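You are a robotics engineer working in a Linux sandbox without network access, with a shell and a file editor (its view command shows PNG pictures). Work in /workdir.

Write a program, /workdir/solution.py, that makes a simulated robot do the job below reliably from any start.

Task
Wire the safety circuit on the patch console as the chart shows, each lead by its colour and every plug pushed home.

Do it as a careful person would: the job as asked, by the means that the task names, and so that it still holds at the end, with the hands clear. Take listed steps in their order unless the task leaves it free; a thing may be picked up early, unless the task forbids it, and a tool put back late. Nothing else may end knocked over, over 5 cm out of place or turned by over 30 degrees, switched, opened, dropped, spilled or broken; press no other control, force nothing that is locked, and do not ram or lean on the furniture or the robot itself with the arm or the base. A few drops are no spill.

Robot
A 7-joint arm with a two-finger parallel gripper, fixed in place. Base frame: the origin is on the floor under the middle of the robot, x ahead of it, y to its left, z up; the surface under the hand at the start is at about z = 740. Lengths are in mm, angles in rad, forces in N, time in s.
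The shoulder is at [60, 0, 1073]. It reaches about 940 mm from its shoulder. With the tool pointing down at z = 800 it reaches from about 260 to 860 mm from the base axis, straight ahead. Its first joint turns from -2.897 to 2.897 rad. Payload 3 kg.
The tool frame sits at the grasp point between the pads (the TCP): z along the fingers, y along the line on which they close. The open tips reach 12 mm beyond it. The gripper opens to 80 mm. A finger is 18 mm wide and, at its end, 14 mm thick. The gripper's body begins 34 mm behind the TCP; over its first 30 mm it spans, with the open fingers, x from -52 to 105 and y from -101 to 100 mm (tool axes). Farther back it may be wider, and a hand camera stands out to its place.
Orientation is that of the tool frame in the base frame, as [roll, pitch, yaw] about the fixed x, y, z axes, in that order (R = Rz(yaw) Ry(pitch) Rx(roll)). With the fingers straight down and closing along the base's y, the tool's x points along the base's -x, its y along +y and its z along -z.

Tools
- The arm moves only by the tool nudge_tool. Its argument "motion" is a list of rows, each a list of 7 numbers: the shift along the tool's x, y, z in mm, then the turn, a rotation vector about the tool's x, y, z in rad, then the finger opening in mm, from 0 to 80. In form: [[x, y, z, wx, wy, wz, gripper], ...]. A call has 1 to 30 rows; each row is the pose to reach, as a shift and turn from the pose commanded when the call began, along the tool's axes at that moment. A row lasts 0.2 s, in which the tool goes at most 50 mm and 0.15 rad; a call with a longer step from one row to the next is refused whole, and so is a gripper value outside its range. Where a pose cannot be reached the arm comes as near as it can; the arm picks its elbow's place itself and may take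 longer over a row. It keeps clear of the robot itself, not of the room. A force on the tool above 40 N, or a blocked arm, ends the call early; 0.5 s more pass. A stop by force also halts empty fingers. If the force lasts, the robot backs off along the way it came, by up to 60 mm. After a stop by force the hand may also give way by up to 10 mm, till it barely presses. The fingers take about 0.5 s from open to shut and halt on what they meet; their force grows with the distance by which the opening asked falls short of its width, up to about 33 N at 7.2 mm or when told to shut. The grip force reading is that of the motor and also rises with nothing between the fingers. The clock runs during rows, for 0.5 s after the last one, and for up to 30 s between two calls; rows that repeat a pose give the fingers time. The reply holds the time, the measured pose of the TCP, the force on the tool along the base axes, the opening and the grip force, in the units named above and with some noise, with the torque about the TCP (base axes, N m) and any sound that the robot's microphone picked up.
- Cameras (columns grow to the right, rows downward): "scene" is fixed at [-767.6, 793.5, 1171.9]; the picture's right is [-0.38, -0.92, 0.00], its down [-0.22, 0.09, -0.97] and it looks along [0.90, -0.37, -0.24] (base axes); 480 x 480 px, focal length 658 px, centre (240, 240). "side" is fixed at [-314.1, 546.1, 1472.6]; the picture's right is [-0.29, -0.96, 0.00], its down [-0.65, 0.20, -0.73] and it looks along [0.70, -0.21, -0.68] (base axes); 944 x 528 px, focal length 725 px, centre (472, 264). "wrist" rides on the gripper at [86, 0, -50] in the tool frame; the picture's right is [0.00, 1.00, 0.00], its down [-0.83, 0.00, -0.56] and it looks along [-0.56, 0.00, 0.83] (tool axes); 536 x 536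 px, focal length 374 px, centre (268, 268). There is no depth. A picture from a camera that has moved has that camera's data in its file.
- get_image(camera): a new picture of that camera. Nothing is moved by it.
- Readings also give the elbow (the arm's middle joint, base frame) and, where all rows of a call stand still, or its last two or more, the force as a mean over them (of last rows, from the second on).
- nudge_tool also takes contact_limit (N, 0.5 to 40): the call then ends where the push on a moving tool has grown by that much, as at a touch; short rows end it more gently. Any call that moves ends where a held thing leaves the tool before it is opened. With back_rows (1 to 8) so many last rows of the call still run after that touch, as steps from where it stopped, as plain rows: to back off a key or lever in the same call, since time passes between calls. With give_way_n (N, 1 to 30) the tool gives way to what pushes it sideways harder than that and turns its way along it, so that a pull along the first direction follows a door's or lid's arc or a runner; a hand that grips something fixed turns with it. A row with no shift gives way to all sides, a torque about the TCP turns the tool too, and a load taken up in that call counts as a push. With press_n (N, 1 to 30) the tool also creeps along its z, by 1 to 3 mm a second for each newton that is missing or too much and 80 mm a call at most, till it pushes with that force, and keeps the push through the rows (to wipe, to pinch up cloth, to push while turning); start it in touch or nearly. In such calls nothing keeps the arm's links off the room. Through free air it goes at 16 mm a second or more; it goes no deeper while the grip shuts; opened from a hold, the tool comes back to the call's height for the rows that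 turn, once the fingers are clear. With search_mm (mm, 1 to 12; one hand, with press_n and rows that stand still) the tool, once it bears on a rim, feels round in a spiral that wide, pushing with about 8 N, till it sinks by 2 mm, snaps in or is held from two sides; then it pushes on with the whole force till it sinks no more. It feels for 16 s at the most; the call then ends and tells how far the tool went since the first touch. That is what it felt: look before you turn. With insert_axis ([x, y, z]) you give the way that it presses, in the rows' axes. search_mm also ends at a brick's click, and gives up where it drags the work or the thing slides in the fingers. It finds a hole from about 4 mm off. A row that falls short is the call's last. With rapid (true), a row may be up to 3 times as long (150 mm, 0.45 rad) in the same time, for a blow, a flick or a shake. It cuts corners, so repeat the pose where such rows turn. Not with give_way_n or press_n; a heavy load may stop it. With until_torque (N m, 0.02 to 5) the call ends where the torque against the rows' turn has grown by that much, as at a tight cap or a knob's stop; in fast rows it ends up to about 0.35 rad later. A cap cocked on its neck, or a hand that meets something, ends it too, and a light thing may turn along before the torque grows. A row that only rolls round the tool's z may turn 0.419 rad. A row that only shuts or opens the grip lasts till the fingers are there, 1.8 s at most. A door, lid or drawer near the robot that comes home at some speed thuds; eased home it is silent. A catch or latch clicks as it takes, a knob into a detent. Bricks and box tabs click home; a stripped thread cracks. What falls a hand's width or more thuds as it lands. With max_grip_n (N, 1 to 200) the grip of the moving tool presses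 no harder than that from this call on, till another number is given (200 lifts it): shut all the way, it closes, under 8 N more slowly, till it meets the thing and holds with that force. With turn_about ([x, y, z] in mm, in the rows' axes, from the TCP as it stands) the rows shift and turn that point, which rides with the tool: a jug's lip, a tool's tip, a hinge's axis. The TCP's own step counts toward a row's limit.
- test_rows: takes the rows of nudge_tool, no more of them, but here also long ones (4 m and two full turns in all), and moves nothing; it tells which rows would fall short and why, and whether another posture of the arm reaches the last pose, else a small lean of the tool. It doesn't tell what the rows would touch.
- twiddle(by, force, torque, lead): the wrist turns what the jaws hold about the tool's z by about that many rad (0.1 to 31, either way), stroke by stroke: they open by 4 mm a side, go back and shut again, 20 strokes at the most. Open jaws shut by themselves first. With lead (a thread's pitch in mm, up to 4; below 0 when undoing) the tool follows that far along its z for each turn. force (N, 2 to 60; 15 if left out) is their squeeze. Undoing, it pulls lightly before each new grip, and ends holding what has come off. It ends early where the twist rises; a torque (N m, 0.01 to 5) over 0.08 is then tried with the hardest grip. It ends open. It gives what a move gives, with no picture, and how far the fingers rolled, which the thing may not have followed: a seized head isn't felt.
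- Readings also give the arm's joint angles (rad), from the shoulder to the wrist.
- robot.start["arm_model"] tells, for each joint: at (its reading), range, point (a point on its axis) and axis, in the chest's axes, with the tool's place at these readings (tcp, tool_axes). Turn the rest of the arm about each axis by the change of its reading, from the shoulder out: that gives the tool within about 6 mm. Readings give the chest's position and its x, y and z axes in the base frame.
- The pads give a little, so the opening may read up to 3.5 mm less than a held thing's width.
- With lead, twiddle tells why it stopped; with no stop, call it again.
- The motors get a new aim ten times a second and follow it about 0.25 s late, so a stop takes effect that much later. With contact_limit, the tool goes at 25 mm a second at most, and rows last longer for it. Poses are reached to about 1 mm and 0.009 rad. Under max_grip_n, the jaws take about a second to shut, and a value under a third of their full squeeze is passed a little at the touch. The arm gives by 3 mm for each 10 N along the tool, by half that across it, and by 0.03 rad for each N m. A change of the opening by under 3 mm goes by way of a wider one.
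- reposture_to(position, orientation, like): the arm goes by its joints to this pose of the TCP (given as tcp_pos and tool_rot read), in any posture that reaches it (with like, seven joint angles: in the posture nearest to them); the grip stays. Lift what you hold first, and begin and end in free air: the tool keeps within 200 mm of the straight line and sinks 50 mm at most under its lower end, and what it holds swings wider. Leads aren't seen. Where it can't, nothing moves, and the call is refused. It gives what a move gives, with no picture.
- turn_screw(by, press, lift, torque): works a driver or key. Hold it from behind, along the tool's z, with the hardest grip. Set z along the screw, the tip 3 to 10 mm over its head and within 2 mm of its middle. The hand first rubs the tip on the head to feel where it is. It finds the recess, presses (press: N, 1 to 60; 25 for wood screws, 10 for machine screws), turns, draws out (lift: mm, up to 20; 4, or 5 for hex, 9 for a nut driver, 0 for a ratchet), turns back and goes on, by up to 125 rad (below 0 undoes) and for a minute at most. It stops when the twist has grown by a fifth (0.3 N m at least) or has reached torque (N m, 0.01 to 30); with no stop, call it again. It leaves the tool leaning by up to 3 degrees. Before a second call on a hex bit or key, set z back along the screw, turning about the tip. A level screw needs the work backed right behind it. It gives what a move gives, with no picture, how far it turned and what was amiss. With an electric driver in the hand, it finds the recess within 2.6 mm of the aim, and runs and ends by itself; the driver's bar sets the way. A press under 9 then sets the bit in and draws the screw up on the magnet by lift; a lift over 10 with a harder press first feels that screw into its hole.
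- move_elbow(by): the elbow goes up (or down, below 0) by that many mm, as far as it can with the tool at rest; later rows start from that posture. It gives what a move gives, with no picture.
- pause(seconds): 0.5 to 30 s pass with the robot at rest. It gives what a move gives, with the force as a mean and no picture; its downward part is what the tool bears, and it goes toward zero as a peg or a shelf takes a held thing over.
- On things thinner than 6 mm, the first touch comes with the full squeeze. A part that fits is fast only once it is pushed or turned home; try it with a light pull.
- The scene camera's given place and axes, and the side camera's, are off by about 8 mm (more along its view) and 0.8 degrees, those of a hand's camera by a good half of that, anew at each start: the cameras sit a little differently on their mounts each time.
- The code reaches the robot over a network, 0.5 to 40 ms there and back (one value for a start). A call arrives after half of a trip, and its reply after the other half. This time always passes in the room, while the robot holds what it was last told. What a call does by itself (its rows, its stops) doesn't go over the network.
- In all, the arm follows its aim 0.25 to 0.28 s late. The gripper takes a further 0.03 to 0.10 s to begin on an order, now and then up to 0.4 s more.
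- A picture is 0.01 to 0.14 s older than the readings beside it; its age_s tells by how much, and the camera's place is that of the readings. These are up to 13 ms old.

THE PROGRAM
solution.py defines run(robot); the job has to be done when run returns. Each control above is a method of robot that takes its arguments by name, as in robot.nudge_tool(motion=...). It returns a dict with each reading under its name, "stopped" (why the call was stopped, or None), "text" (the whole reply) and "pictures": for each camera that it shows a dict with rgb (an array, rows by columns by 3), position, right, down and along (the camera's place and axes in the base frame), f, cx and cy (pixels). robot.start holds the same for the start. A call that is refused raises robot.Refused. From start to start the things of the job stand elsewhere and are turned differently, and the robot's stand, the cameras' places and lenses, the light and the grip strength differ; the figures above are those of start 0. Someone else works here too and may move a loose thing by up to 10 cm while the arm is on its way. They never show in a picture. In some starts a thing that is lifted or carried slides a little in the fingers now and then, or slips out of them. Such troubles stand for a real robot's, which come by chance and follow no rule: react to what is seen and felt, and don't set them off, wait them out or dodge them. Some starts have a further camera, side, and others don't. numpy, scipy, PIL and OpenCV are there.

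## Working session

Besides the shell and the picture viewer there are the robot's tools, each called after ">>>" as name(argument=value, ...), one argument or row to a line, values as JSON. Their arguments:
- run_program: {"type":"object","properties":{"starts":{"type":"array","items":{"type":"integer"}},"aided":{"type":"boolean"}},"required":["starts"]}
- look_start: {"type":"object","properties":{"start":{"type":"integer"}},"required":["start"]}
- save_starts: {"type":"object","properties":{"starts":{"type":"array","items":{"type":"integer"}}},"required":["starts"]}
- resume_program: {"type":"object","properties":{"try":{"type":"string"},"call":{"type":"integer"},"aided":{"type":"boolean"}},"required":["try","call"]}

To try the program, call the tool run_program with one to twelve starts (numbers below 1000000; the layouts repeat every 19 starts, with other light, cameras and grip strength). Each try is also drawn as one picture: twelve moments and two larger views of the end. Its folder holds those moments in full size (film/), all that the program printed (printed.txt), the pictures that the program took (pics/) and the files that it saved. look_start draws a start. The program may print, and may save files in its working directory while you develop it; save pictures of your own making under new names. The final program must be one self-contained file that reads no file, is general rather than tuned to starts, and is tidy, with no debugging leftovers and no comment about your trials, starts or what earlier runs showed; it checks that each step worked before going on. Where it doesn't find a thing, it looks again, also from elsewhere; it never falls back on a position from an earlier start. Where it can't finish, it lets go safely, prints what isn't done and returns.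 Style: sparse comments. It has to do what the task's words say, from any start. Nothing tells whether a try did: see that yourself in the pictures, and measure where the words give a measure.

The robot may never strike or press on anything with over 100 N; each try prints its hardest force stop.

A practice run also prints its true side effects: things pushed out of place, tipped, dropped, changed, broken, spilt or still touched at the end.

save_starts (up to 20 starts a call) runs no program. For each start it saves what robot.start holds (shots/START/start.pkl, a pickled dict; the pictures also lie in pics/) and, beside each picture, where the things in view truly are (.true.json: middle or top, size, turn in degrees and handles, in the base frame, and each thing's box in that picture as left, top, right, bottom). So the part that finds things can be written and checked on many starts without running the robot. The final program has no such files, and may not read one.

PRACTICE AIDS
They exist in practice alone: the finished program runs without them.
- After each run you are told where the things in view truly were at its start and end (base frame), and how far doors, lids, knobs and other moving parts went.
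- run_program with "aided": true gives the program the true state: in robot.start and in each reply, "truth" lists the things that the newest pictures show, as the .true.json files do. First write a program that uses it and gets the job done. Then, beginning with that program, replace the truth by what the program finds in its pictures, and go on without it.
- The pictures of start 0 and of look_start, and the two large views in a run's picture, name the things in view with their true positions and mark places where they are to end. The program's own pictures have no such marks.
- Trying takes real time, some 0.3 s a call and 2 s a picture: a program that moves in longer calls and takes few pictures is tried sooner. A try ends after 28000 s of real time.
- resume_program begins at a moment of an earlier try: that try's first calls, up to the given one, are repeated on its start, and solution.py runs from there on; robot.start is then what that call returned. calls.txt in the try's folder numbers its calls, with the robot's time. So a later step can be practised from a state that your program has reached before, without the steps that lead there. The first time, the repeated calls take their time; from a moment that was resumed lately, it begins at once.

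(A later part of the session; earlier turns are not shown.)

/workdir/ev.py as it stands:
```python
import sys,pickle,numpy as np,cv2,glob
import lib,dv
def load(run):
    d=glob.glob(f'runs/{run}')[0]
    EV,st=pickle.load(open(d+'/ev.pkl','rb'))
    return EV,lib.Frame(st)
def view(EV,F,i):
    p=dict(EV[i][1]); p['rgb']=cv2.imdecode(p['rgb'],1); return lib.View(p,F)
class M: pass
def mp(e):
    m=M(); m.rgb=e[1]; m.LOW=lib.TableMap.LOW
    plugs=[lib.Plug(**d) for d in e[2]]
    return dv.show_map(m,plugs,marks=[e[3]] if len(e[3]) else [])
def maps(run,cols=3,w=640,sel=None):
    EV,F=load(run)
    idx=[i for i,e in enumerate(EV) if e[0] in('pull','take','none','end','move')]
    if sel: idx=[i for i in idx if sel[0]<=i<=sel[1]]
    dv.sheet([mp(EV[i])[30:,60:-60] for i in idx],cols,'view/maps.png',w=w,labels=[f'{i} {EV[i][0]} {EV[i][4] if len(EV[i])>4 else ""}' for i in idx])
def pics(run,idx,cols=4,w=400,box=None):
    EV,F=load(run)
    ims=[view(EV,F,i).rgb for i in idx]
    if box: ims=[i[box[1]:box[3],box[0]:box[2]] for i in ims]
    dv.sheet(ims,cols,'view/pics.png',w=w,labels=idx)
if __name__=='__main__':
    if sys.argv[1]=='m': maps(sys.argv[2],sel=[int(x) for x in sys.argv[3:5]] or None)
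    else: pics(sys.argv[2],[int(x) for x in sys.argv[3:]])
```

View /workdir/view/a.png

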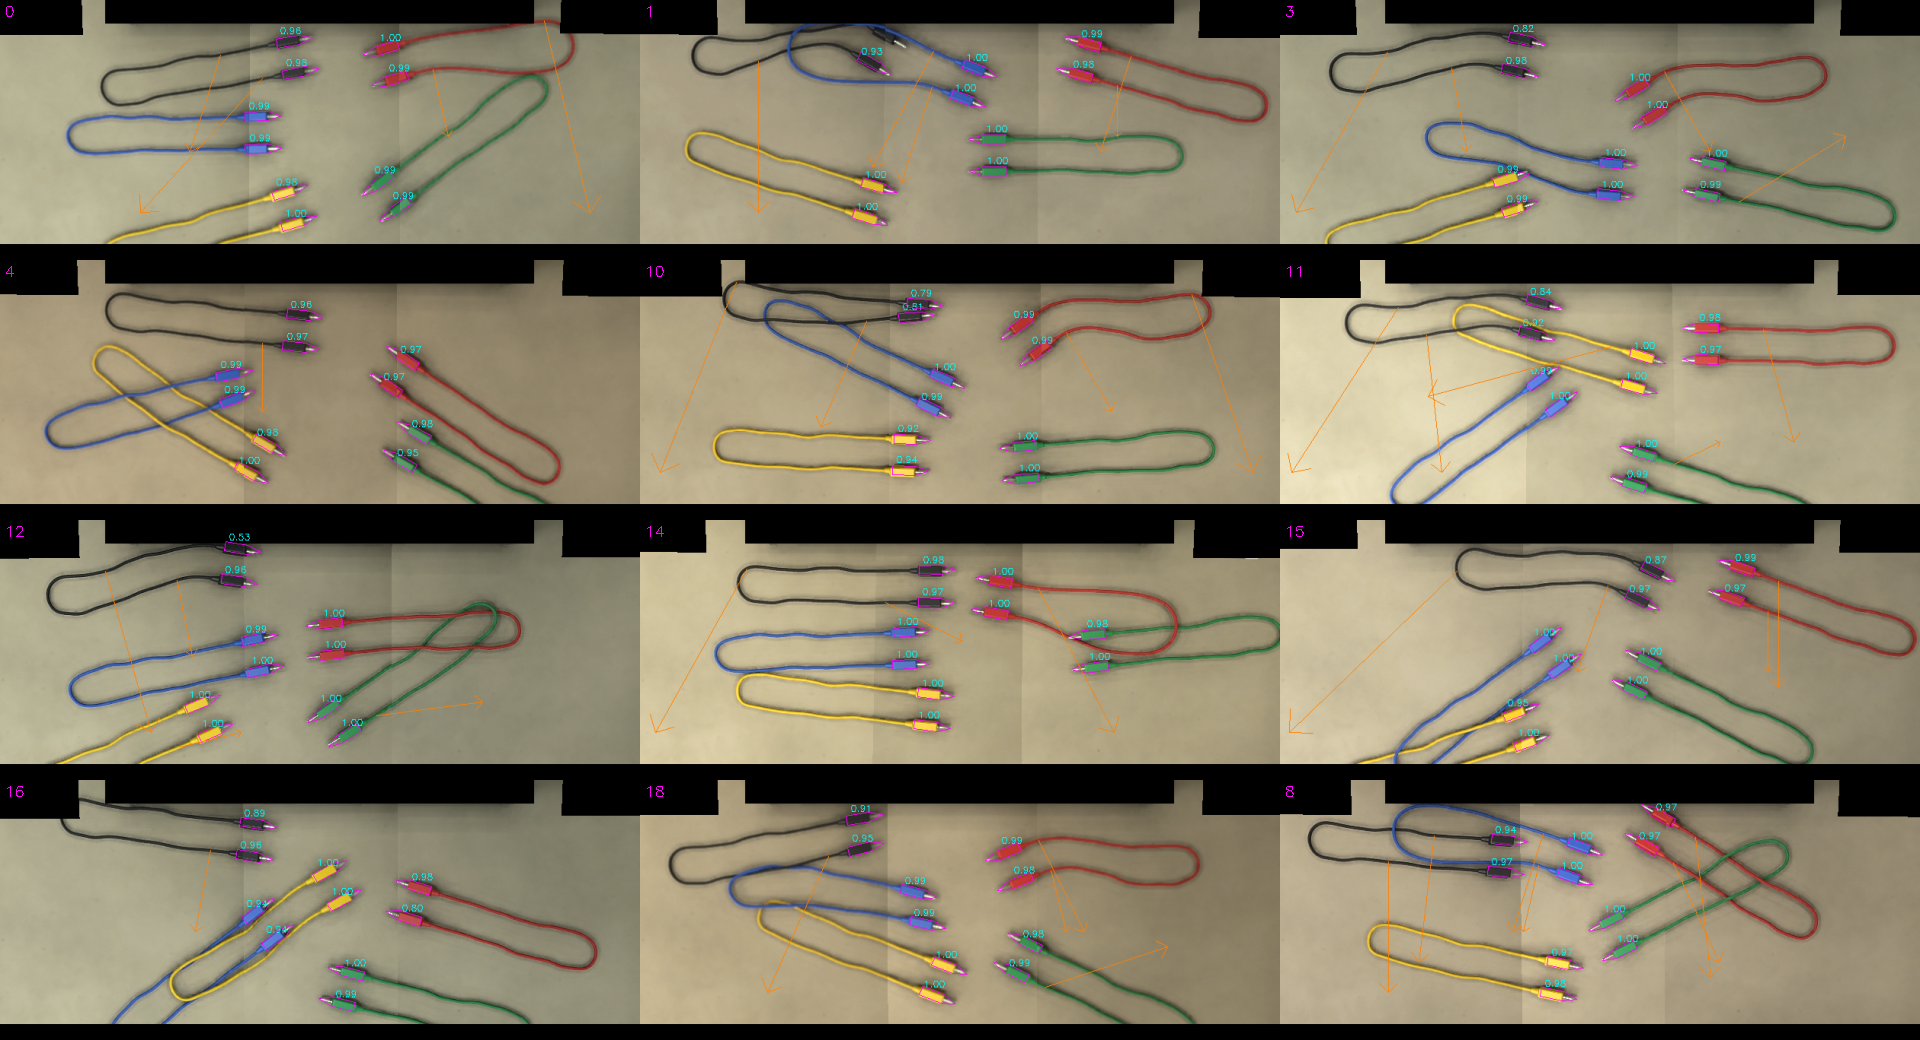

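>>> run_program(
  starts=[7,13,0,1,8,11],
)

```text
start 7: the program ran to its end; ended at 520 s after 385 calls; force stops 0; side effects: none; picture: runs/009_start7/film.png
truly, at the start (base frame, mm): red lead middle [570.0, 289.0, 744.0]; red plug middle [528.0, 427.0, 746.0], turned 19.0 degrees; red plug middle [569.0, 436.0, 746.0], turned 28.0 degrees; yellow lead middle [206.0, 580.0, 744.0]; yellow plug middle [289.0, 458.0, 746.0], turned -45.0 degrees; yellow plug middle [322.0, 490.0, 746.0], turned -47.0 degrees; green lead middle [530.0, 210.0, 743.0]; green plug middle [416.0, 305.0, 746.0], turned 124.0 degrees; green plug middle [449.0, 329.0, 746.0], turned -76.0 degrees; black lead middle [391.0, 645.0, 743.0]; black plug middle [490.0, 537.0, 746.0], turned 135.0 degrees; black plug middle [517.0, 569.0, 746.0], turned 128.0 degrees; blue lead middle [290.0, 500.0, 743.0]; blue plug middle [424.0, 442.0, 746.0], turned 159.0 degrees; blue plug middle [435.0, 483.0, 746.0], turned -122.0 degrees
truly, at the end (base frame, mm): red lead middle [486.0, 426.0, 758.0]; red plug middle [491.0, 597.0, 782.0], turned 136.0 degrees; red plug middle [627.0, 461.0, 782.0], turned -1.0 degrees; yellow lead middle [462.0, 468.0, 762.0]; yellow plug middle [661.0, 427.0, 782.0], turned 134.0 degrees; yellow plug middle [423.0, 665.0, 782.0], turned 154.0 degrees; green lead middle [431.0, 466.0, 761.0]; green plug middle [457.0, 631.0, 782.0], turned -53.0 degrees; green plug middle [559.0, 529.0, 782.0], turned 58.0 degrees; black lead middle [528.0, 382.0, 757.0]; black plug middle [695.0, 393.0, 782.0], turned -75.0 degrees; black plug middle [593.0, 495.0, 782.0], turned 174.0 degrees; blue lead middle [536.0, 381.0, 760.0]; blue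 plug middle [729.0, 360.0, 782.0], turned 140.0 degrees; blue plug middle [525.0, 563.0, 782.0], turned -123.0 degrees; wiring chart middle [830.0, 626.0, 908.0], turned -43.0 degrees
the plug is covered
[0, 1, 2, 3, 4, 5, 6, 7, 8, 9] 13

start 13: the program ran to its end; ended at 574 s after 416 calls; force stops 5, the hardest at 54 N; side effects: none; picture: runs/009_start13/film.png
truly, at the start (base frame, mm): red lead middle [680.0, 376.0, 743.0]; red plug middle [562.0, 463.0, 746.0], turned 138.0 degrees; red plug middle [592.0, 493.0, 746.0], turned 139.0 degrees; yellow lead middle [364.0, 552.0, 743.0]; yellow plug middle [451.0, 434.0, 746.0], turned 171.0 degrees; yellow plug middle [481.0, 464.0, 746.0], turned 165.0 degrees; green lead middle [439.0, 271.0, 742.0]; green plug middle [353.0, 389.0, 746.0], turned 63.0 degrees; green plug middle [390.0, 408.0, 746.0], turned 67.0 degrees; black lead middle [353.0, 671.0, 743.0]; black plug middle [453.0, 564.0, 746.0], turned 135.0 degrees; black plug middle [479.0, 596.0, 746.0], turned 129.0 degrees; blue lead middle [269.0, 599.0, 743.0]; blue plug middle [376.0, 493.0, 746.0], turned 154.0 degrees; blue plug middle [397.0, 535.0, 746.0], turned -84.0 degrees
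truly, at the end (base frame, mm): red lead middle [370.0, 421.0, 741.0]; red plug middle [237.0, 426.0, 595.0], turned -49.0 degrees; red plug middle [589.0, 494.0, 782.0], turned -45.0 degrees; yellow lead middle [451.0, 513.0, 765.0]; yellow plug middle [625.0, 463.0, 782.0], turned 112.0 degrees; yellow plug middle [388.0, 700.0, 782.0], turned 136.0 degrees; green lead middle [449.0, 269.0, 742.0]; green plug middle [336.0, 378.0, 746.0], turned 70.0 degrees; green plug middle [407.0, 401.0, 746.0], turned 89.0 degrees; black lead middle [540.0, 375.0, 765.0]; black plug middle [659.0, 429.0, 782.0], turned 134.0 degrees; black plug middle [587.0, 428.0, 754.0], turned 67.0 degrees; blue lead middle [506.0, 411.0, 762.0]; blue plug middle [693.0, 395.0, 782.0], turned -59.0 degrees; blue plug middle [490.0, 598.0, 782.0], turned -50.0 degrees; wiring chart middle [707.0, 698.0, 908.0], turned -35.0 degrees
the cable has moved
the plug is covered
the cable has moved
the cable has moved
the cable has moved
the cable was missed
the cable was missed
[0, 2, 3, 6, 7, 8, 9] 18

start 0: the program ran to its end; ended at 889 s after 583 calls; force stops 3, the hardest at 73 N; side effects: none; picture: runs/009_start0/film.png
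truly, at the start (base frame, mm): red lead middle [548.0, 226.0, 743.0]; red plug middle [423.0, 293.0, 746.0], turned 150.0 degrees; red plug middle [444.0, 330.0, 746.0], turned 150.0 degrees; yellow lead middle [81.0, 339.0, 742.0]; yellow plug middle [198.0, 251.0, 746.0], turned -134.0 degrees; yellow plug middle [218.0, 288.0, 746.0], turned -145.0 degrees; green lead middle [456.0, 168.0, 743.0]; green plug middle [310.0, 170.0, 746.0], turned 166.0 degrees; green plug middle [316.0, 211.0, 746.0], turned 160.0 degrees; black lead middle [232.0, 490.0, 743.0]; black plug middle [338.0, 390.0, 746.0], turned 139.0 degrees; black plug middle [362.0, 424.0, 746.0], turned 132.0 degrees; blue lead middle [145.0, 469.0, 743.0]; blue plug middle [234.0, 354.0, 746.0], turned 123.0 degrees; blue plug middle [263.0, 384.0, 746.0], turned 125.0 degrees; wiring chart middle [575.0, 619.0, 908.0], turned -50.0 degrees
truly, at the end (base frame, mm): red lead middle [285.0, 339.0, 784.0]; red plug middle [279.0, 442.0, 750.0], turned -59.0 degrees; red plug middle [450.0, 355.0, 782.0], turned -82.0 degrees; yellow lead middle [329.0, 389.0, 770.0]; yellow plug middle [484.0, 321.0, 782.0], turned -52.0 degrees; yellow plug middle [246.0, 559.0, 782.0], turned -60.0 degrees; green lead middle [249.0, 400.0, 761.0]; green plug middle [280.0, 525.0, 782.0], turned -31.0 degrees; green plug middle [381.0, 422.0, 782.0], turned -42.0 degrees; black lead middle [372.0, 373.0, 788.0]; black plug middle [517.0, 287.0, 782.0], turned -50.0 degrees; black plug middle [415.0, 388.0, 782.0], turned -45.0 degrees; blue lead middle [352.0, 299.0, 756.0]; blue plug middle [552.0, 254.0, 782.0], turned -54.0 degrees; blue plug middle [348.0, 457.0, 782.0], turned -87.0 degrees; wiring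 chart middle [575.0, 619.0, 908.0], turned -50.0 degrees
the plug isn't square in the fingers
the plug has moved
the lead is caught
the plug is covered
the plug has moved
the plug didn't snap home
the cable was missed
[0, 1, 3, 4, 5, 6, 7, 8, 9] 22

start 1: the program ran to its end; ended at 738 s after 503 calls; force stops 3, the hardest at 59 N; side effects: none; picture: runs/009_start1/film.png
truly, at the start (base frame, mm): red lead middle [665.0, 246.0, 743.0]; red plug middle [576.0, 361.0, 746.0], turned 122.0 degrees; red plug middle [612.0, 382.0, 746.0], turned 123.0 degrees; yellow lead middle [197.0, 565.0, 743.0]; yellow plug middle [247.0, 427.0, 746.0], turned 127.0 degrees; yellow plug middle [284.0, 447.0, 746.0], turned 129.0 degrees; green lead middle [522.0, 266.0, 743.0]; green plug middle [405.0, 354.0, 746.0], turned 130.0 degrees; green plug middle [434.0, 383.0, 746.0], turned 123.0 degrees; black lead middle [320.0, 672.0, 742.0]; black plug middle [393.0, 565.0, 746.0], turned 102.0 degrees; black plug middle [433.0, 575.0, 746.0], turned 16.0 degrees; blue lead middle [395.0, 577.0, 747.0]; blue plug middle [447.0, 446.0, 746.0], turned 89.0 degrees; blue plug middle [485.0, 462.0, 746.0], turned 52.0 degrees
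truly, at the end (base frame, mm): red lead middle [389.0, 426.0, 751.0]; red plug middle [420.0, 597.0, 782.0], turned -27.0 degrees; red plug middle [566.0, 334.0, 746.0], turned -105.0 degrees; yellow lead middle [436.0, 406.0, 761.0]; yellow plug middle [229.0, 375.0, 746.0], turned -135.0 degrees; yellow plug middle [590.0, 427.0, 782.0], turned -88.0 degrees; green lead middle [365.0, 470.0, 759.0]; green plug middle [386.0, 631.0, 782.0], turned -47.0 degrees; green plug middle [488.0, 529.0, 782.0], turned -2.0 degrees; black lead middle [515.0, 331.0, 764.0]; black plug middle [623.0, 392.0, 782.0], turned -46.0 degrees; black plug middle [522.0, 495.0, 782.0], turned 135.0 degrees; blue lead middle [459.0, 401.0, 755.0]; blue plug middle [658.0, 359.0, 782.0], turned -172.0 degrees; blue plug middle [454.0, 563.0, 782.0], turned -177.0 degrees; wiring chart middle [720.0, 610.0, 908.0], turned -44.0 degrees
the plug didn't snap home
the cable was missed
the cable has moved
out of reach
[1, 2, 3, 4, 5, 7, 8, 9] 20

start 8: the program ran to its end; ended at 971 s after 653 calls; force stops 1, the hardest at 40 N; side effects: none; picture: runs/009_start8/film.png
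truly, at the start (base frame, mm): red lead middle [605.0, 340.0, 744.0]; red plug middle [551.0, 475.0, 747.0], turned -76.0 degrees; red plug middle [593.0, 487.0, 746.0], turned 85.0 degrees; yellow lead middle [267.0, 553.0, 743.0]; yellow plug middle [328.0, 420.0, 746.0], turned 132.0 degrees; yellow plug middle [364.0, 443.0, 746.0], turned 134.0 degrees; green lead middle [578.0, 373.0, 744.0]; green plug middle [433.0, 398.0, 746.0], turned 49.0 degrees; green plug middle [448.0, 438.0, 746.0], turned 79.0 degrees; black lead middle [316.0, 708.0, 743.0]; black plug middle [392.0, 583.0, 746.0], turned 123.0 degrees; black plug middle [424.0, 610.0, 746.0], turned 117.0 degrees; blue lead middle [396.0, 644.0, 743.0]; blue plug middle [453.0, 514.0, 746.0], turned 115.0 degrees; blue plug middle [491.0, 532.0, 746.0], turned 108.0 degrees
truly, at the end (base frame, mm): red lead middle [462.0, 463.0, 765.0]; red plug middle [456.0, 632.0, 782.0], turned -24.0 degrees; red plug middle [591.0, 497.0, 782.0], turned -22.0 degrees; yellow lead middle [460.0, 522.0, 780.0]; yellow plug middle [625.0, 462.0, 782.0], turned -49.0 degrees; yellow plug middle [387.0, 700.0, 782.0], turned 132.0 degrees; green lead middle [444.0, 500.0, 762.0]; green plug middle [422.0, 666.0, 782.0], turned 42.0 degrees; green plug middle [523.0, 565.0, 782.0], turned 115.0 degrees; black lead middle [489.0, 422.0, 769.0]; black plug middle [659.0, 429.0, 782.0], turned -52.0 degrees; black plug middle [557.0, 531.0, 782.0], turned -69.0 degrees; blue lead middle [555.0, 460.0, 791.0]; blue plug middle [693.0, 395.0, 782.0], turned 118.0 degrees; blue plug middle [490.0, 598.0, 782.0], turned -45.0 degrees; wiring chart middle [716.0, 732.0, 908.0], turned -43.0 degrees
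the plug isn't square in the fingers
the cable was missed
the lead is caught
the plug didn't snap home
the plug isn't square in the fingers
[0, 1, 2, 3, 4, 5, 6, 7, 8, 9] 24

start 11: the program ran to its end; ended at 909 s after 604 calls; force stops 1, the hardest at 40 N; side effects: none; picture: runs/009_start11/film.png
truly, at the start (base frame, mm): red lead middle [499.0, -178.0, 743.0]; red plug middle [479.0, -33.0, 746.0], turned 92.0 degrees; red plug middle [521.0, -34.0, 746.0], turned 93.0 degrees; yellow lead middle [505.0, 192.0, 743.0]; yellow plug middle [444.0, 59.0, 746.0], turned 82.0 degrees; yellow plug middle [484.0, 47.0, 746.0], turned 84.0 degrees; green lead middle [293.0, -81.0, 742.0]; green plug middle [317.0, 63.0, 746.0], turned -17.0 degrees; green plug middle [357.0, 50.0, 746.0], turned 2.0 degrees; black lead middle [536.0, 330.0, 743.0]; black plug middle [513.0, 192.0, 746.0], turned 46.0 degrees; black plug middle [554.0, 181.0, 746.0], turned 79.0 degrees; blue lead middle [353.0, 288.0, 743.0]; blue plug middle [420.0, 158.0, 746.0], turned 112.0 degrees; blue plug middle [454.0, 183.0, 746.0], turned 115.0 degrees
truly, at the end (base frame, mm): red lead middle [455.0, 85.0, 761.0]; red plug middle [569.0, 225.0, 782.0], turned 15.0 degrees; red plug middle [569.0, 33.0, 782.0], turned -51.0 degrees; yellow lead middle [457.0, 162.0, 763.0]; yellow plug middle [569.0, -15.0, 782.0], turned -109.0 degrees; yellow plug middle [569.0, 321.0, 782.0], turned 172.0 degrees; green lead middle [348.0, 63.0, 721.0]; green plug middle [248.0, 29.0, 535.0], turned -36.0 degrees; green plug middle [569.0, 129.0, 782.0], turned -87.0 degrees; black lead middle [433.0, 14.0, 758.0]; black plug middle [569.0, -63.0, 782.0],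 turned -140.0 degrees; black plug middle [569.0, 81.0, 782.0], turned 107.0 degrees; blue lead middle [448.0, 39.0, 765.0]; blue plug middle [569.0, -111.0, 782.0], turned -121.0 degrees; blue plug middle [569.0, 177.0, 782.0], turned 175.0 degrees; wiring chart middle [813.0, 202.0, 908.0], turned -76.0 degrees
the plug didn't snap home
the plug is covered
the plug didn't snap home
the plug is covered
[0, 2, 3, 4, 5, 6, 7, 8, 9] 23
```

```bash
cd /workdir; for s in 13 0 1 8 11; do echo "== $s"; grep -n -B1 'passed its limit' runs/009_start$s/log.txt | sed -e 's/q=\[[^]]*\]//' -e 's/(the readings.*//' -e 's/the force on the tool//' | cut -c1-170; done; python ev.py m 009_start13
```

```text
== 13
200-  . go t=235.7 [-211.2  -90.    70.3] y=30 t=8.1 e=[ 3.5  3.1 -1.7] 0.3 F=[ 8.   7.7 -1.6] w=24.0  
201:  . go t=237.5 [-196.8  -76.5  137.3] y=33 t=5.4 e=[ 14.4  13.5 -12.7] 2.3 F=[10.3  6.7 -7.1] w=24.7  ['stopped in row 2:  passed its limit at 46 N 
202:  . go t=239.2 [-175.3  -79.2  154.1] y=30 t=0.4 e=[ -63.3  140.8 -135.9] 35.6 F=[ 7.1 13.3 -6.9] w=68.7  ['stopped in row 3:  passed its limit at 54 N 
203-  pic 65
204:  . go t=241.1 [-136.   -32.6  206.8] y=15 t=-10.7 e=[-24.  -32.6 -83.2] 17.6 F=[  8.8   3.2 -16.6] w=79.9  ['stopped in row 5:  passed its limit at 48 N 
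--
276-  . go t=326.3 [-199.2   88.7  144.7] y=-70 t=4.8 e=[ 7.3 -5.2 -5.3] 0.6 F=[ 22.8 -15.1 -11.9] w=22.9  
277:  . go t=327.1 [-189.    85.3  147.1] y=-66 t=4.7 e=[ -77.  -134.7 -142.9] 70.8 F=[ 16.7 -10.5  -8. ] w=52.5  ['stopped in row 2:  passed its limit at 52 N 
278-  pic 90
279:  . go t=329.1 [-143.2   53.   214.8] y=-27 t=-8.9 e=[-31.2  53.  -75.2] 29.9 F=[ 13.3   9.1 -15.2] w=77.1  ['stopped in row 7:  passed its limit at 47 N 
== 0
405-  . go t=508.1 [-281.3  114.9   28.6] y=245 t=8.3 e=[-0.8  0.1  0.2] 0.4 F=[ 0.4  0.9 -0.5] w=26.2  
406:  . go t=510.2 [-282.5  111.8   13.7] y=244 t=8.2 e=[-1.1 -1.   0.3] 0.2 F=[ 0.4 -0.5  2. ] w=26.3  ['stopped in row 7:  passed its limit at 40 N 
--
581-  . go t=744.6 [-46.1  23.1 149.6] y=0 t=4.6 e=[ 1.2 -0.9 -0.4] 0.5 F=[-0.6 -0.1 -1.5] w=24.1  
582:  . go t=746.7 [-68.   62.  180.1] y=-1 t=-3.4 e=[  44.  -158.  -109.9] 16.9 F=[-0.1 -7.6 -5.7] w=57.0  ['stopped in row 4:  passed its limit at 49 N 
--
669-  . go t=854.8 [-160.   151.8  146.4] y=-1 t=4.6 e=[ 3.  -6.6 -3.6] 1.2 F=[  9.9 -13.   -9. ] w=21.4  
670:  . go t=855.7 [-152.4  145.   156.6] y=-4 t=0.6 e=[ -40.4  -75.  -133.4] 21.1 F=[  8.8 -14.1 -11.2] w=55.9  ['stopped in row 2:  passed its limit at 73 N 
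== 1
392-  . go t=484.6 [-175.6 -232.8  147.8] y=30 t=5.2 e=[ 1.   2.7 -2.2] 0.3 F=[ 6.2  3.  -4.6] w=23.8  
393:  . go t=487.2 [-124.  -219.2  228.3] y=6 t=-14.3 e=[-12.    0.8 -61.7] 8.5 F=[  3.1   0.8 -10.6] w=79.9  ['stopped in row 6:  passed its limit at 59 N 
394-  pic 124
395:  . go t=489.6 [-117.8 -116.9  239.3] y=1 t=-17.5 e=[  -5.8 -116.9  -50.7] 3.8 F=[  6.4  -7.6 -16.1] w=78.6  ['stopped in row 5:  passed its limit at 46 N 
396-  pic 125
397:  . go t=490.8 [-118.2  -64.9  233.9] y=-0 t=-18.1 e=[  -6.2 -284.9  -56.1] 3.2 F=[  4.3 -10.8 -12.3] w=73.0  ['stopped in row 3:  passed its limit at 58 N 
== 8
118-  . go t=143.8 [ -84.5 -105.3   13.5] y=39 t=8.1 e=[-0.7 -0.4  0.1] 0.1 F=[1.8 0.1 1.5] w=20.6  
119:  . go t=144.6 [ -85.  -104.3   13.4] y=39 t=8.1 e=[-0.5  1.1 -0.1] 0.1 F=[-1.5  0.6  6.9] w=12.3  ['stopped in row 1:  passed its limit at 40 N 
== 11
329-  . go t=405.5 [-244.1 -117.2   29.1] y=55 t=-18.1 e=[ 0.1  0.6 -0.4] 0.2 F=[-0.5  0.9  0.3] w=20.0  
330:  . go t=407.6 [-248.2 -122.4   14.8] y=55 t=-18.1 e=[-1.2 -0.6  0.3] 0.2 F=[-0.1 -0.3  1.1] w=20.0  ['stopped in row 7:  passed its limit at 40 N 
```

View /workdir/view/maps.png

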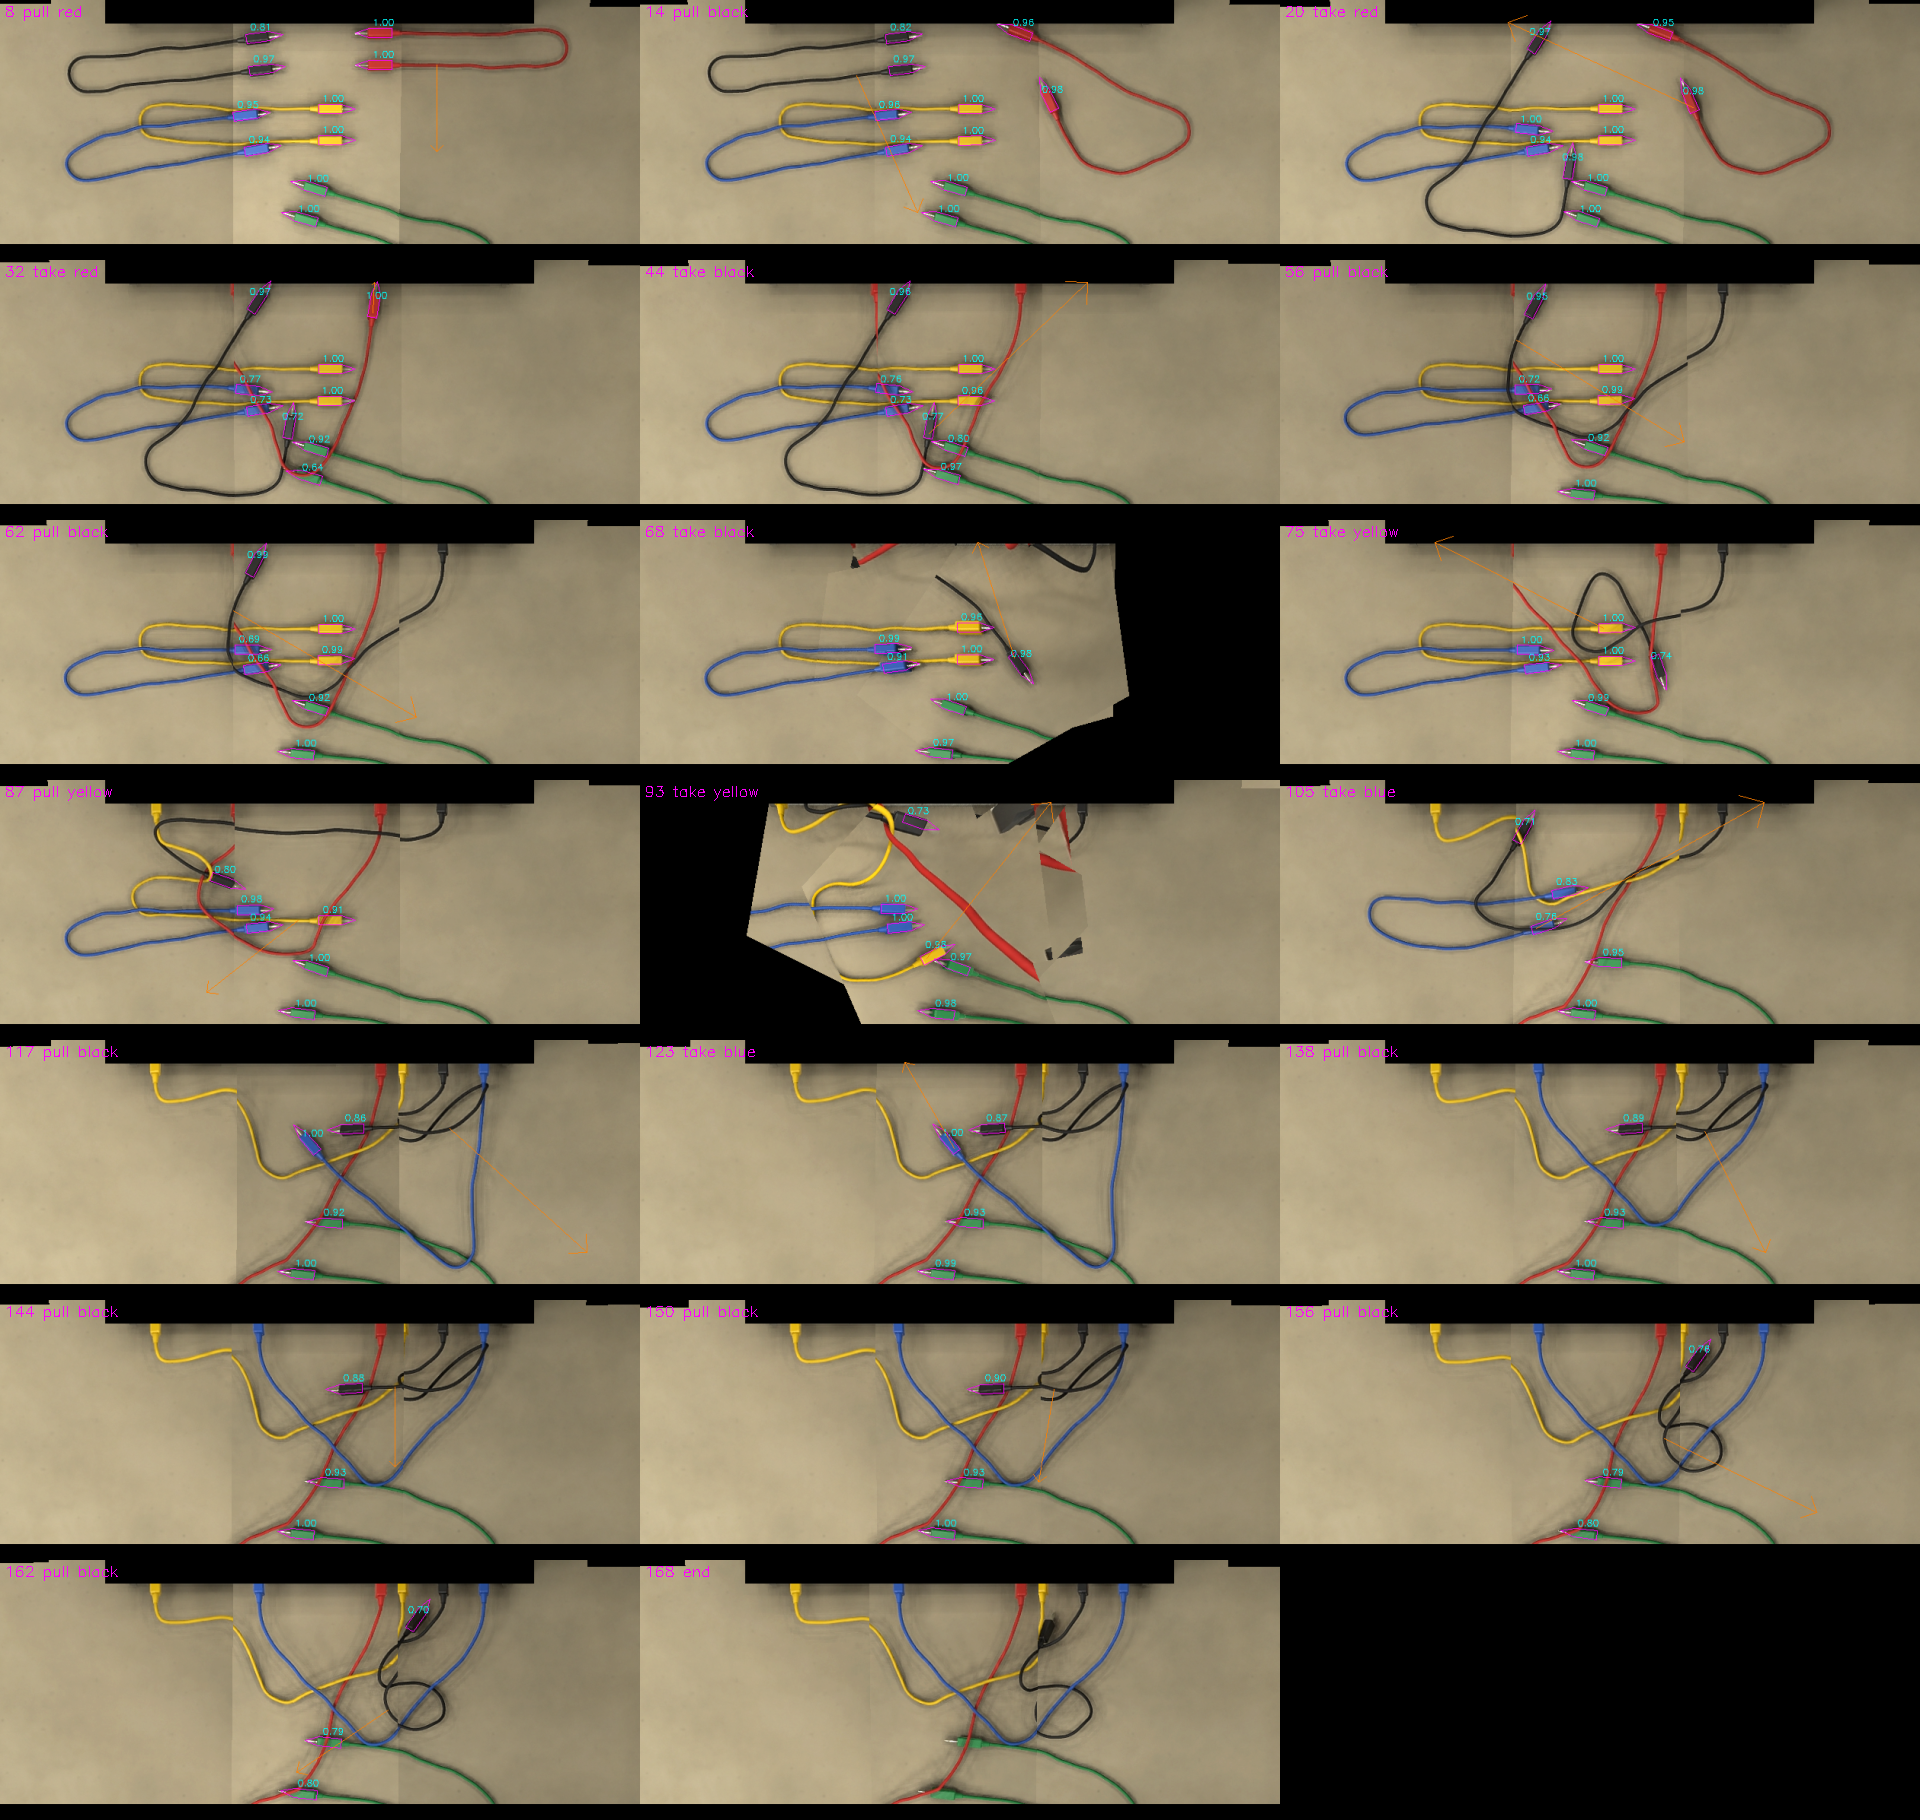

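```bash
cd /workdir && sed -n 186,204p runs/009_start13/log.txt | sed -e 's/q=\[[^]]*\]//' | cut -c1-140; sed -n 264,279p runs/009_start13/log.txt | sed -e 's/q=\[[^]]*\]//' | cut -c1-140;  sed -n 572,583p runs/009_start0/log.txt | sed -e 's/q=\[[^]]*\]//' | cut -c1-140; python ev.py p 009_start13 63 64 65 66 88 89 90 91; ls runs/009_start13/film
```

```text
ready black []
NOTE 62 pull black
  . go t=212.1 [-90.7 115.7 130.1] y=-18 t=5.0 e=[-1.2  2.8  0.1] 0.3 F=[-0.2 -0.4  0.5] w=79.7  
  pic 63
  . go t=213.8 [-97.5 115.3  63.3] y=-18 t=7.9 e=[-1.6 -0.3  1.3] 0.4 F=[-0.4  0.3 -0.5] w=15.8  
  . go t=215.1 [-91.5 113.3  28.4] y=-18 t=7.8 e=[-0.1 -0.8 -0.1] 0.2 F=[0.1 0.5 0.5] w=15.8  
  . go t=216.0 [-90.8 114.1  28.4] y=-19 t=8.2 e=[ 0.5 -0.1 -0.1] 0.4 F=[-0.6 -0.1  0.8] w=15.8  
  . go t=218.0 [-90.5 113.1  13.7] y=-19 t=8.2 e=[-1.1 -0.3  0.2] 0.2 F=[-0.1  0.   0.8] w=15.8  
  . go t=219.3 [-90.5 113.3  13.7] y=-19 t=8.2 e=[0.  0.1 0. ] 0.2 F=[0.1 0.1 0.2] w=2.2  
  . go t=221.0 [-91.6 113.1  42.1] y=-19 t=8.2 e=[-1.1 -0.2  0.1] 0.2 F=[ 0.4  0.4 -1.4] w=2.2  
  . go t=231.4 [-209.   -90.1   44.6] y=30 t=8.1 e=[21.  36.9  2.6] 8.5 F=[ 2.1  2.7 -0.4] w=2.1  ["stopped in row 7: the force on the tool 
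  pic 64
  . go t=233.2 [-208.   -89.8   20.4] y=30 t=8.1 e=[ 1.   0.3 -1.1] 0.4 F=[2.3 2.3 0.1] w=2.1  
  . go t=234.5 [-208.3  -89.4   20.1] y=30 t=8.1 e=[-0.3  0.4 -0.3] 0.2 F=[2.2 2.9 0.4] w=24.3  
  . go t=235.7 [-211.2  -90.    70.3] y=30 t=8.1 e=[ 3.5  3.1 -1.7] 0.3 F=[ 8.   7.7 -1.6] w=24.0  
  . go t=237.5 [-196.8  -76.5  137.3] y=33 t=5.4 e=[ 14.4  13.5 -12.7] 2.3 F=[10.3  6.7 -7.1] w=24.7  ['stopped in row 2: the force on the t
  . go t=239.2 [-175.3  -79.2  154.1] y=30 t=0.4 e=[ -63.3  140.8 -135.9] 35.6 F=[ 7.1 13.3 -6.9] w=68.7  ['stopped in row 3: the force on t
  pic 65
  . go t=241.1 [-136.   -32.6  206.8] y=15 t=-10.7 e=[-24.  -32.6 -83.2] 17.6 F=[  8.8   3.2 -16.6] w=79.9  ['stopped in row 5: the force on
  pic 88
  . go t=309.7 [-154.1   34.1   62.9] y=-90 t=7.6 e=[ 1.4 -0.7  0.9] 0.4 F=[0.2 0.2 0.4] w=16.0  
  . go t=311.0 [-154.1   29.3   28.3] y=-90 t=7.6 e=[ 1.4 -0.8 -0.2] 0.1 F=[-1.   0.6  0.3] w=16.0  
  . go t=312.0 [-156.2   30.2   28.2] y=-90 t=8.3 e=[-0.7  0.1 -0.3] 0.3 F=[-0.4  1.3 -0.2] w=16.0  
  . go t=313.7 [-155.4   28.6   13.4] y=-90 t=8.3 e=[ 0.1  0.6 -0.1] 0.1 F=[ 0.6 -0.9  0.8] w=15.9  
  . go t=315.1 [-155.4   28.6   13.4] y=-90 t=8.3 e=[0. 0. 0.] 0.1 F=[ 0.1 -0.1  0.5] w=2.4  
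  . go t=316.8 [-157.1   28.8   42.1] y=-90 t=8.3 e=[-1.7  0.3  0.1] 0.1 F=[ 0.2  0.2 -1.1] w=2.4  
  . go t=321.0 [-206.8   92.7   42.4] y=-70 t=8.1 e=[ 43.2 -55.3   0.4] 15.9 F=[ 2.  -0.7 -0.9] w=2.4  ["stopped in row 3: the force on the 
  pic 89
  . go t=322.8 [-207.3   91.4   22.3] y=-70 t=8.2 e=[-0.5 -1.3  0.8] 0.5 F=[ 2.1 -1.6  0.3] w=2.4  
  . go t=324.2 [-206.    90.1   22.8] y=-70 t=8.4 e=[ 1.3 -1.3  0.5] 0.3 F=[ 6.6 -4.   0.8] w=23.6  
  . go t=325.3 [-206.5   93.8   71.4] y=-70 t=8.4 e=[ 2.  -3.1 -0.6] 0.2 F=[10.4 -6.2 -0.9] w=23.5  
  . go t=326.3 [-199.2   88.7  144.7] y=-70 t=4.8 e=[ 7.3 -5.2 -5.3] 0.6 F=[ 22.8 -15.1 -11.9] w=22.9  
  . go t=327.1 [-189.    85.3  147.1] y=-66 t=4.7 e=[ -77.  -134.7 -142.9] 70.8 F=[ 16.7 -10.5  -8. ] w=52.5  ['stopped in row 2: the force 
  pic 90
  . go t=329.1 [-143.2   53.   214.8] y=-27 t=-8.9 e=[-31.2  53.  -75.2] 29.9 F=[ 13.3   9.1 -15.2] w=77.1  ['stopped in row 7: the force on
  . go t=734.3 [-70.3  24.6  68. ] y=-0 t=25.0 e=[-1.3  0.6  0.4] 0.3 F=[0.8 0.1 0.9] w=11.2  
  pic 182
  . go t=735.3 [-47.7  23.8  55. ] y=0 t=25.0 e=[ 0.3 -0.2 -0.6] 0.3 F=[-0.2 -0.8  0. ] w=11.2  
  pic 183
  . go t=737.5 [-35.1  23.7  53.9] y=0 t=24.7 e=[-0.4 -0.2 -1.1] 0.3 F=[-3.   1.6 -3. ] w=11.2  
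  . go t=740.0 [-25.5  23.9  54.4] y=0 t=24.7 e=[-9.5  0.2  0.5] 0.1 F=[-1.5  2.6 -0.9] w=11.2  ['heard: snap', "stopped in row 10: the forc
NOTE 184 pushed [-25.53  -0.12  12.42] heard: snap
  . go t=741.3 [-25.5  22.7  55.3] y=0 t=25.1 e=[ 0.1 -1.2  0.9] 0.4 F=[-0.5  0.2 -0. ] w=24.1  
  . go t=742.5 [-47.3  24.   80.5] y=0 t=25.2 e=[0.2 1.4 0.2] 0.2 F=[-0.2  0.4  0.3] w=24.1  
  . go t=744.6 [-46.1  23.1 149.6] y=0 t=4.6 e=[ 1.2 -0.9 -0.4] 0.5 F=[-0.6 -0.1 -1.5] w=24.1  
  . go t=746.7 [-68.   62.  180.1] y=-1 t=-3.4 e=[  44.  -158.  -109.9] 16.9 F=[-0.1 -7.6 -5.7] w=57.0  ['stopped in row 4: the force on the
  pic 185
00_0s.png
01_27s.png
02_55s.png
03_83s.png
04_116s.png
05_145s.png
06_191s.png
07_249s.png
08_310s.png
09_383s.png
10_472s.png
11_574s.png
```

View /workdir/view/pics.png

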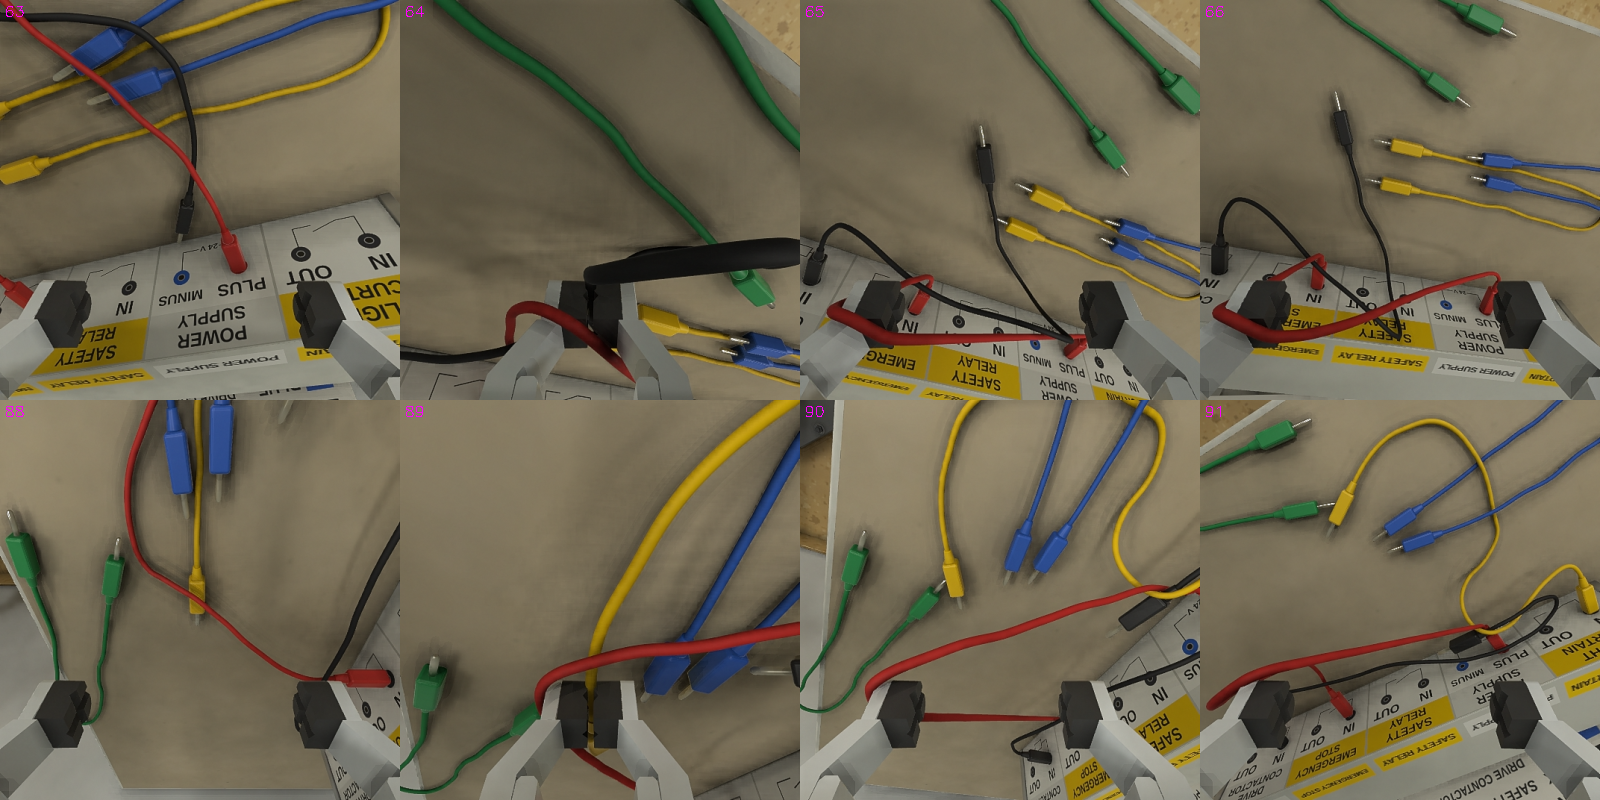

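```bash
cd /workdir && python - <<'EOF'
import ev,shutil
ev.maps('009_start11',cols=4,w=480); shutil.copy('view/maps.png','view/a.png')
ev.maps('009_start1',cols=4,w=480); shutil.copy('view/maps.png','view/b.png')
EOF
for s in 11 1; do grep -E 'NOTE.*(trouble|search)' runs/009_start$s/log.txt | cut -c1-70 | tr '\n' ';'; echo; done
```

```text
NOTE 33 search;NOTE 46 search;NOTE 50 trouble the plug didn't snap home;NOTE 93 trouble the plug is covered;NOTE 147 search;NOTE 151 trouble the plug didn't snap home;NOTE 188 trouble the plug is covered;
NOTE 22 search;NOTE 24 trouble the plug didn't snap home;NOTE 42 search;NOTE 111 trouble the cable was missed;NOTE 117 trouble the cable has moved;NOTE 128 trouble out of reach;
```

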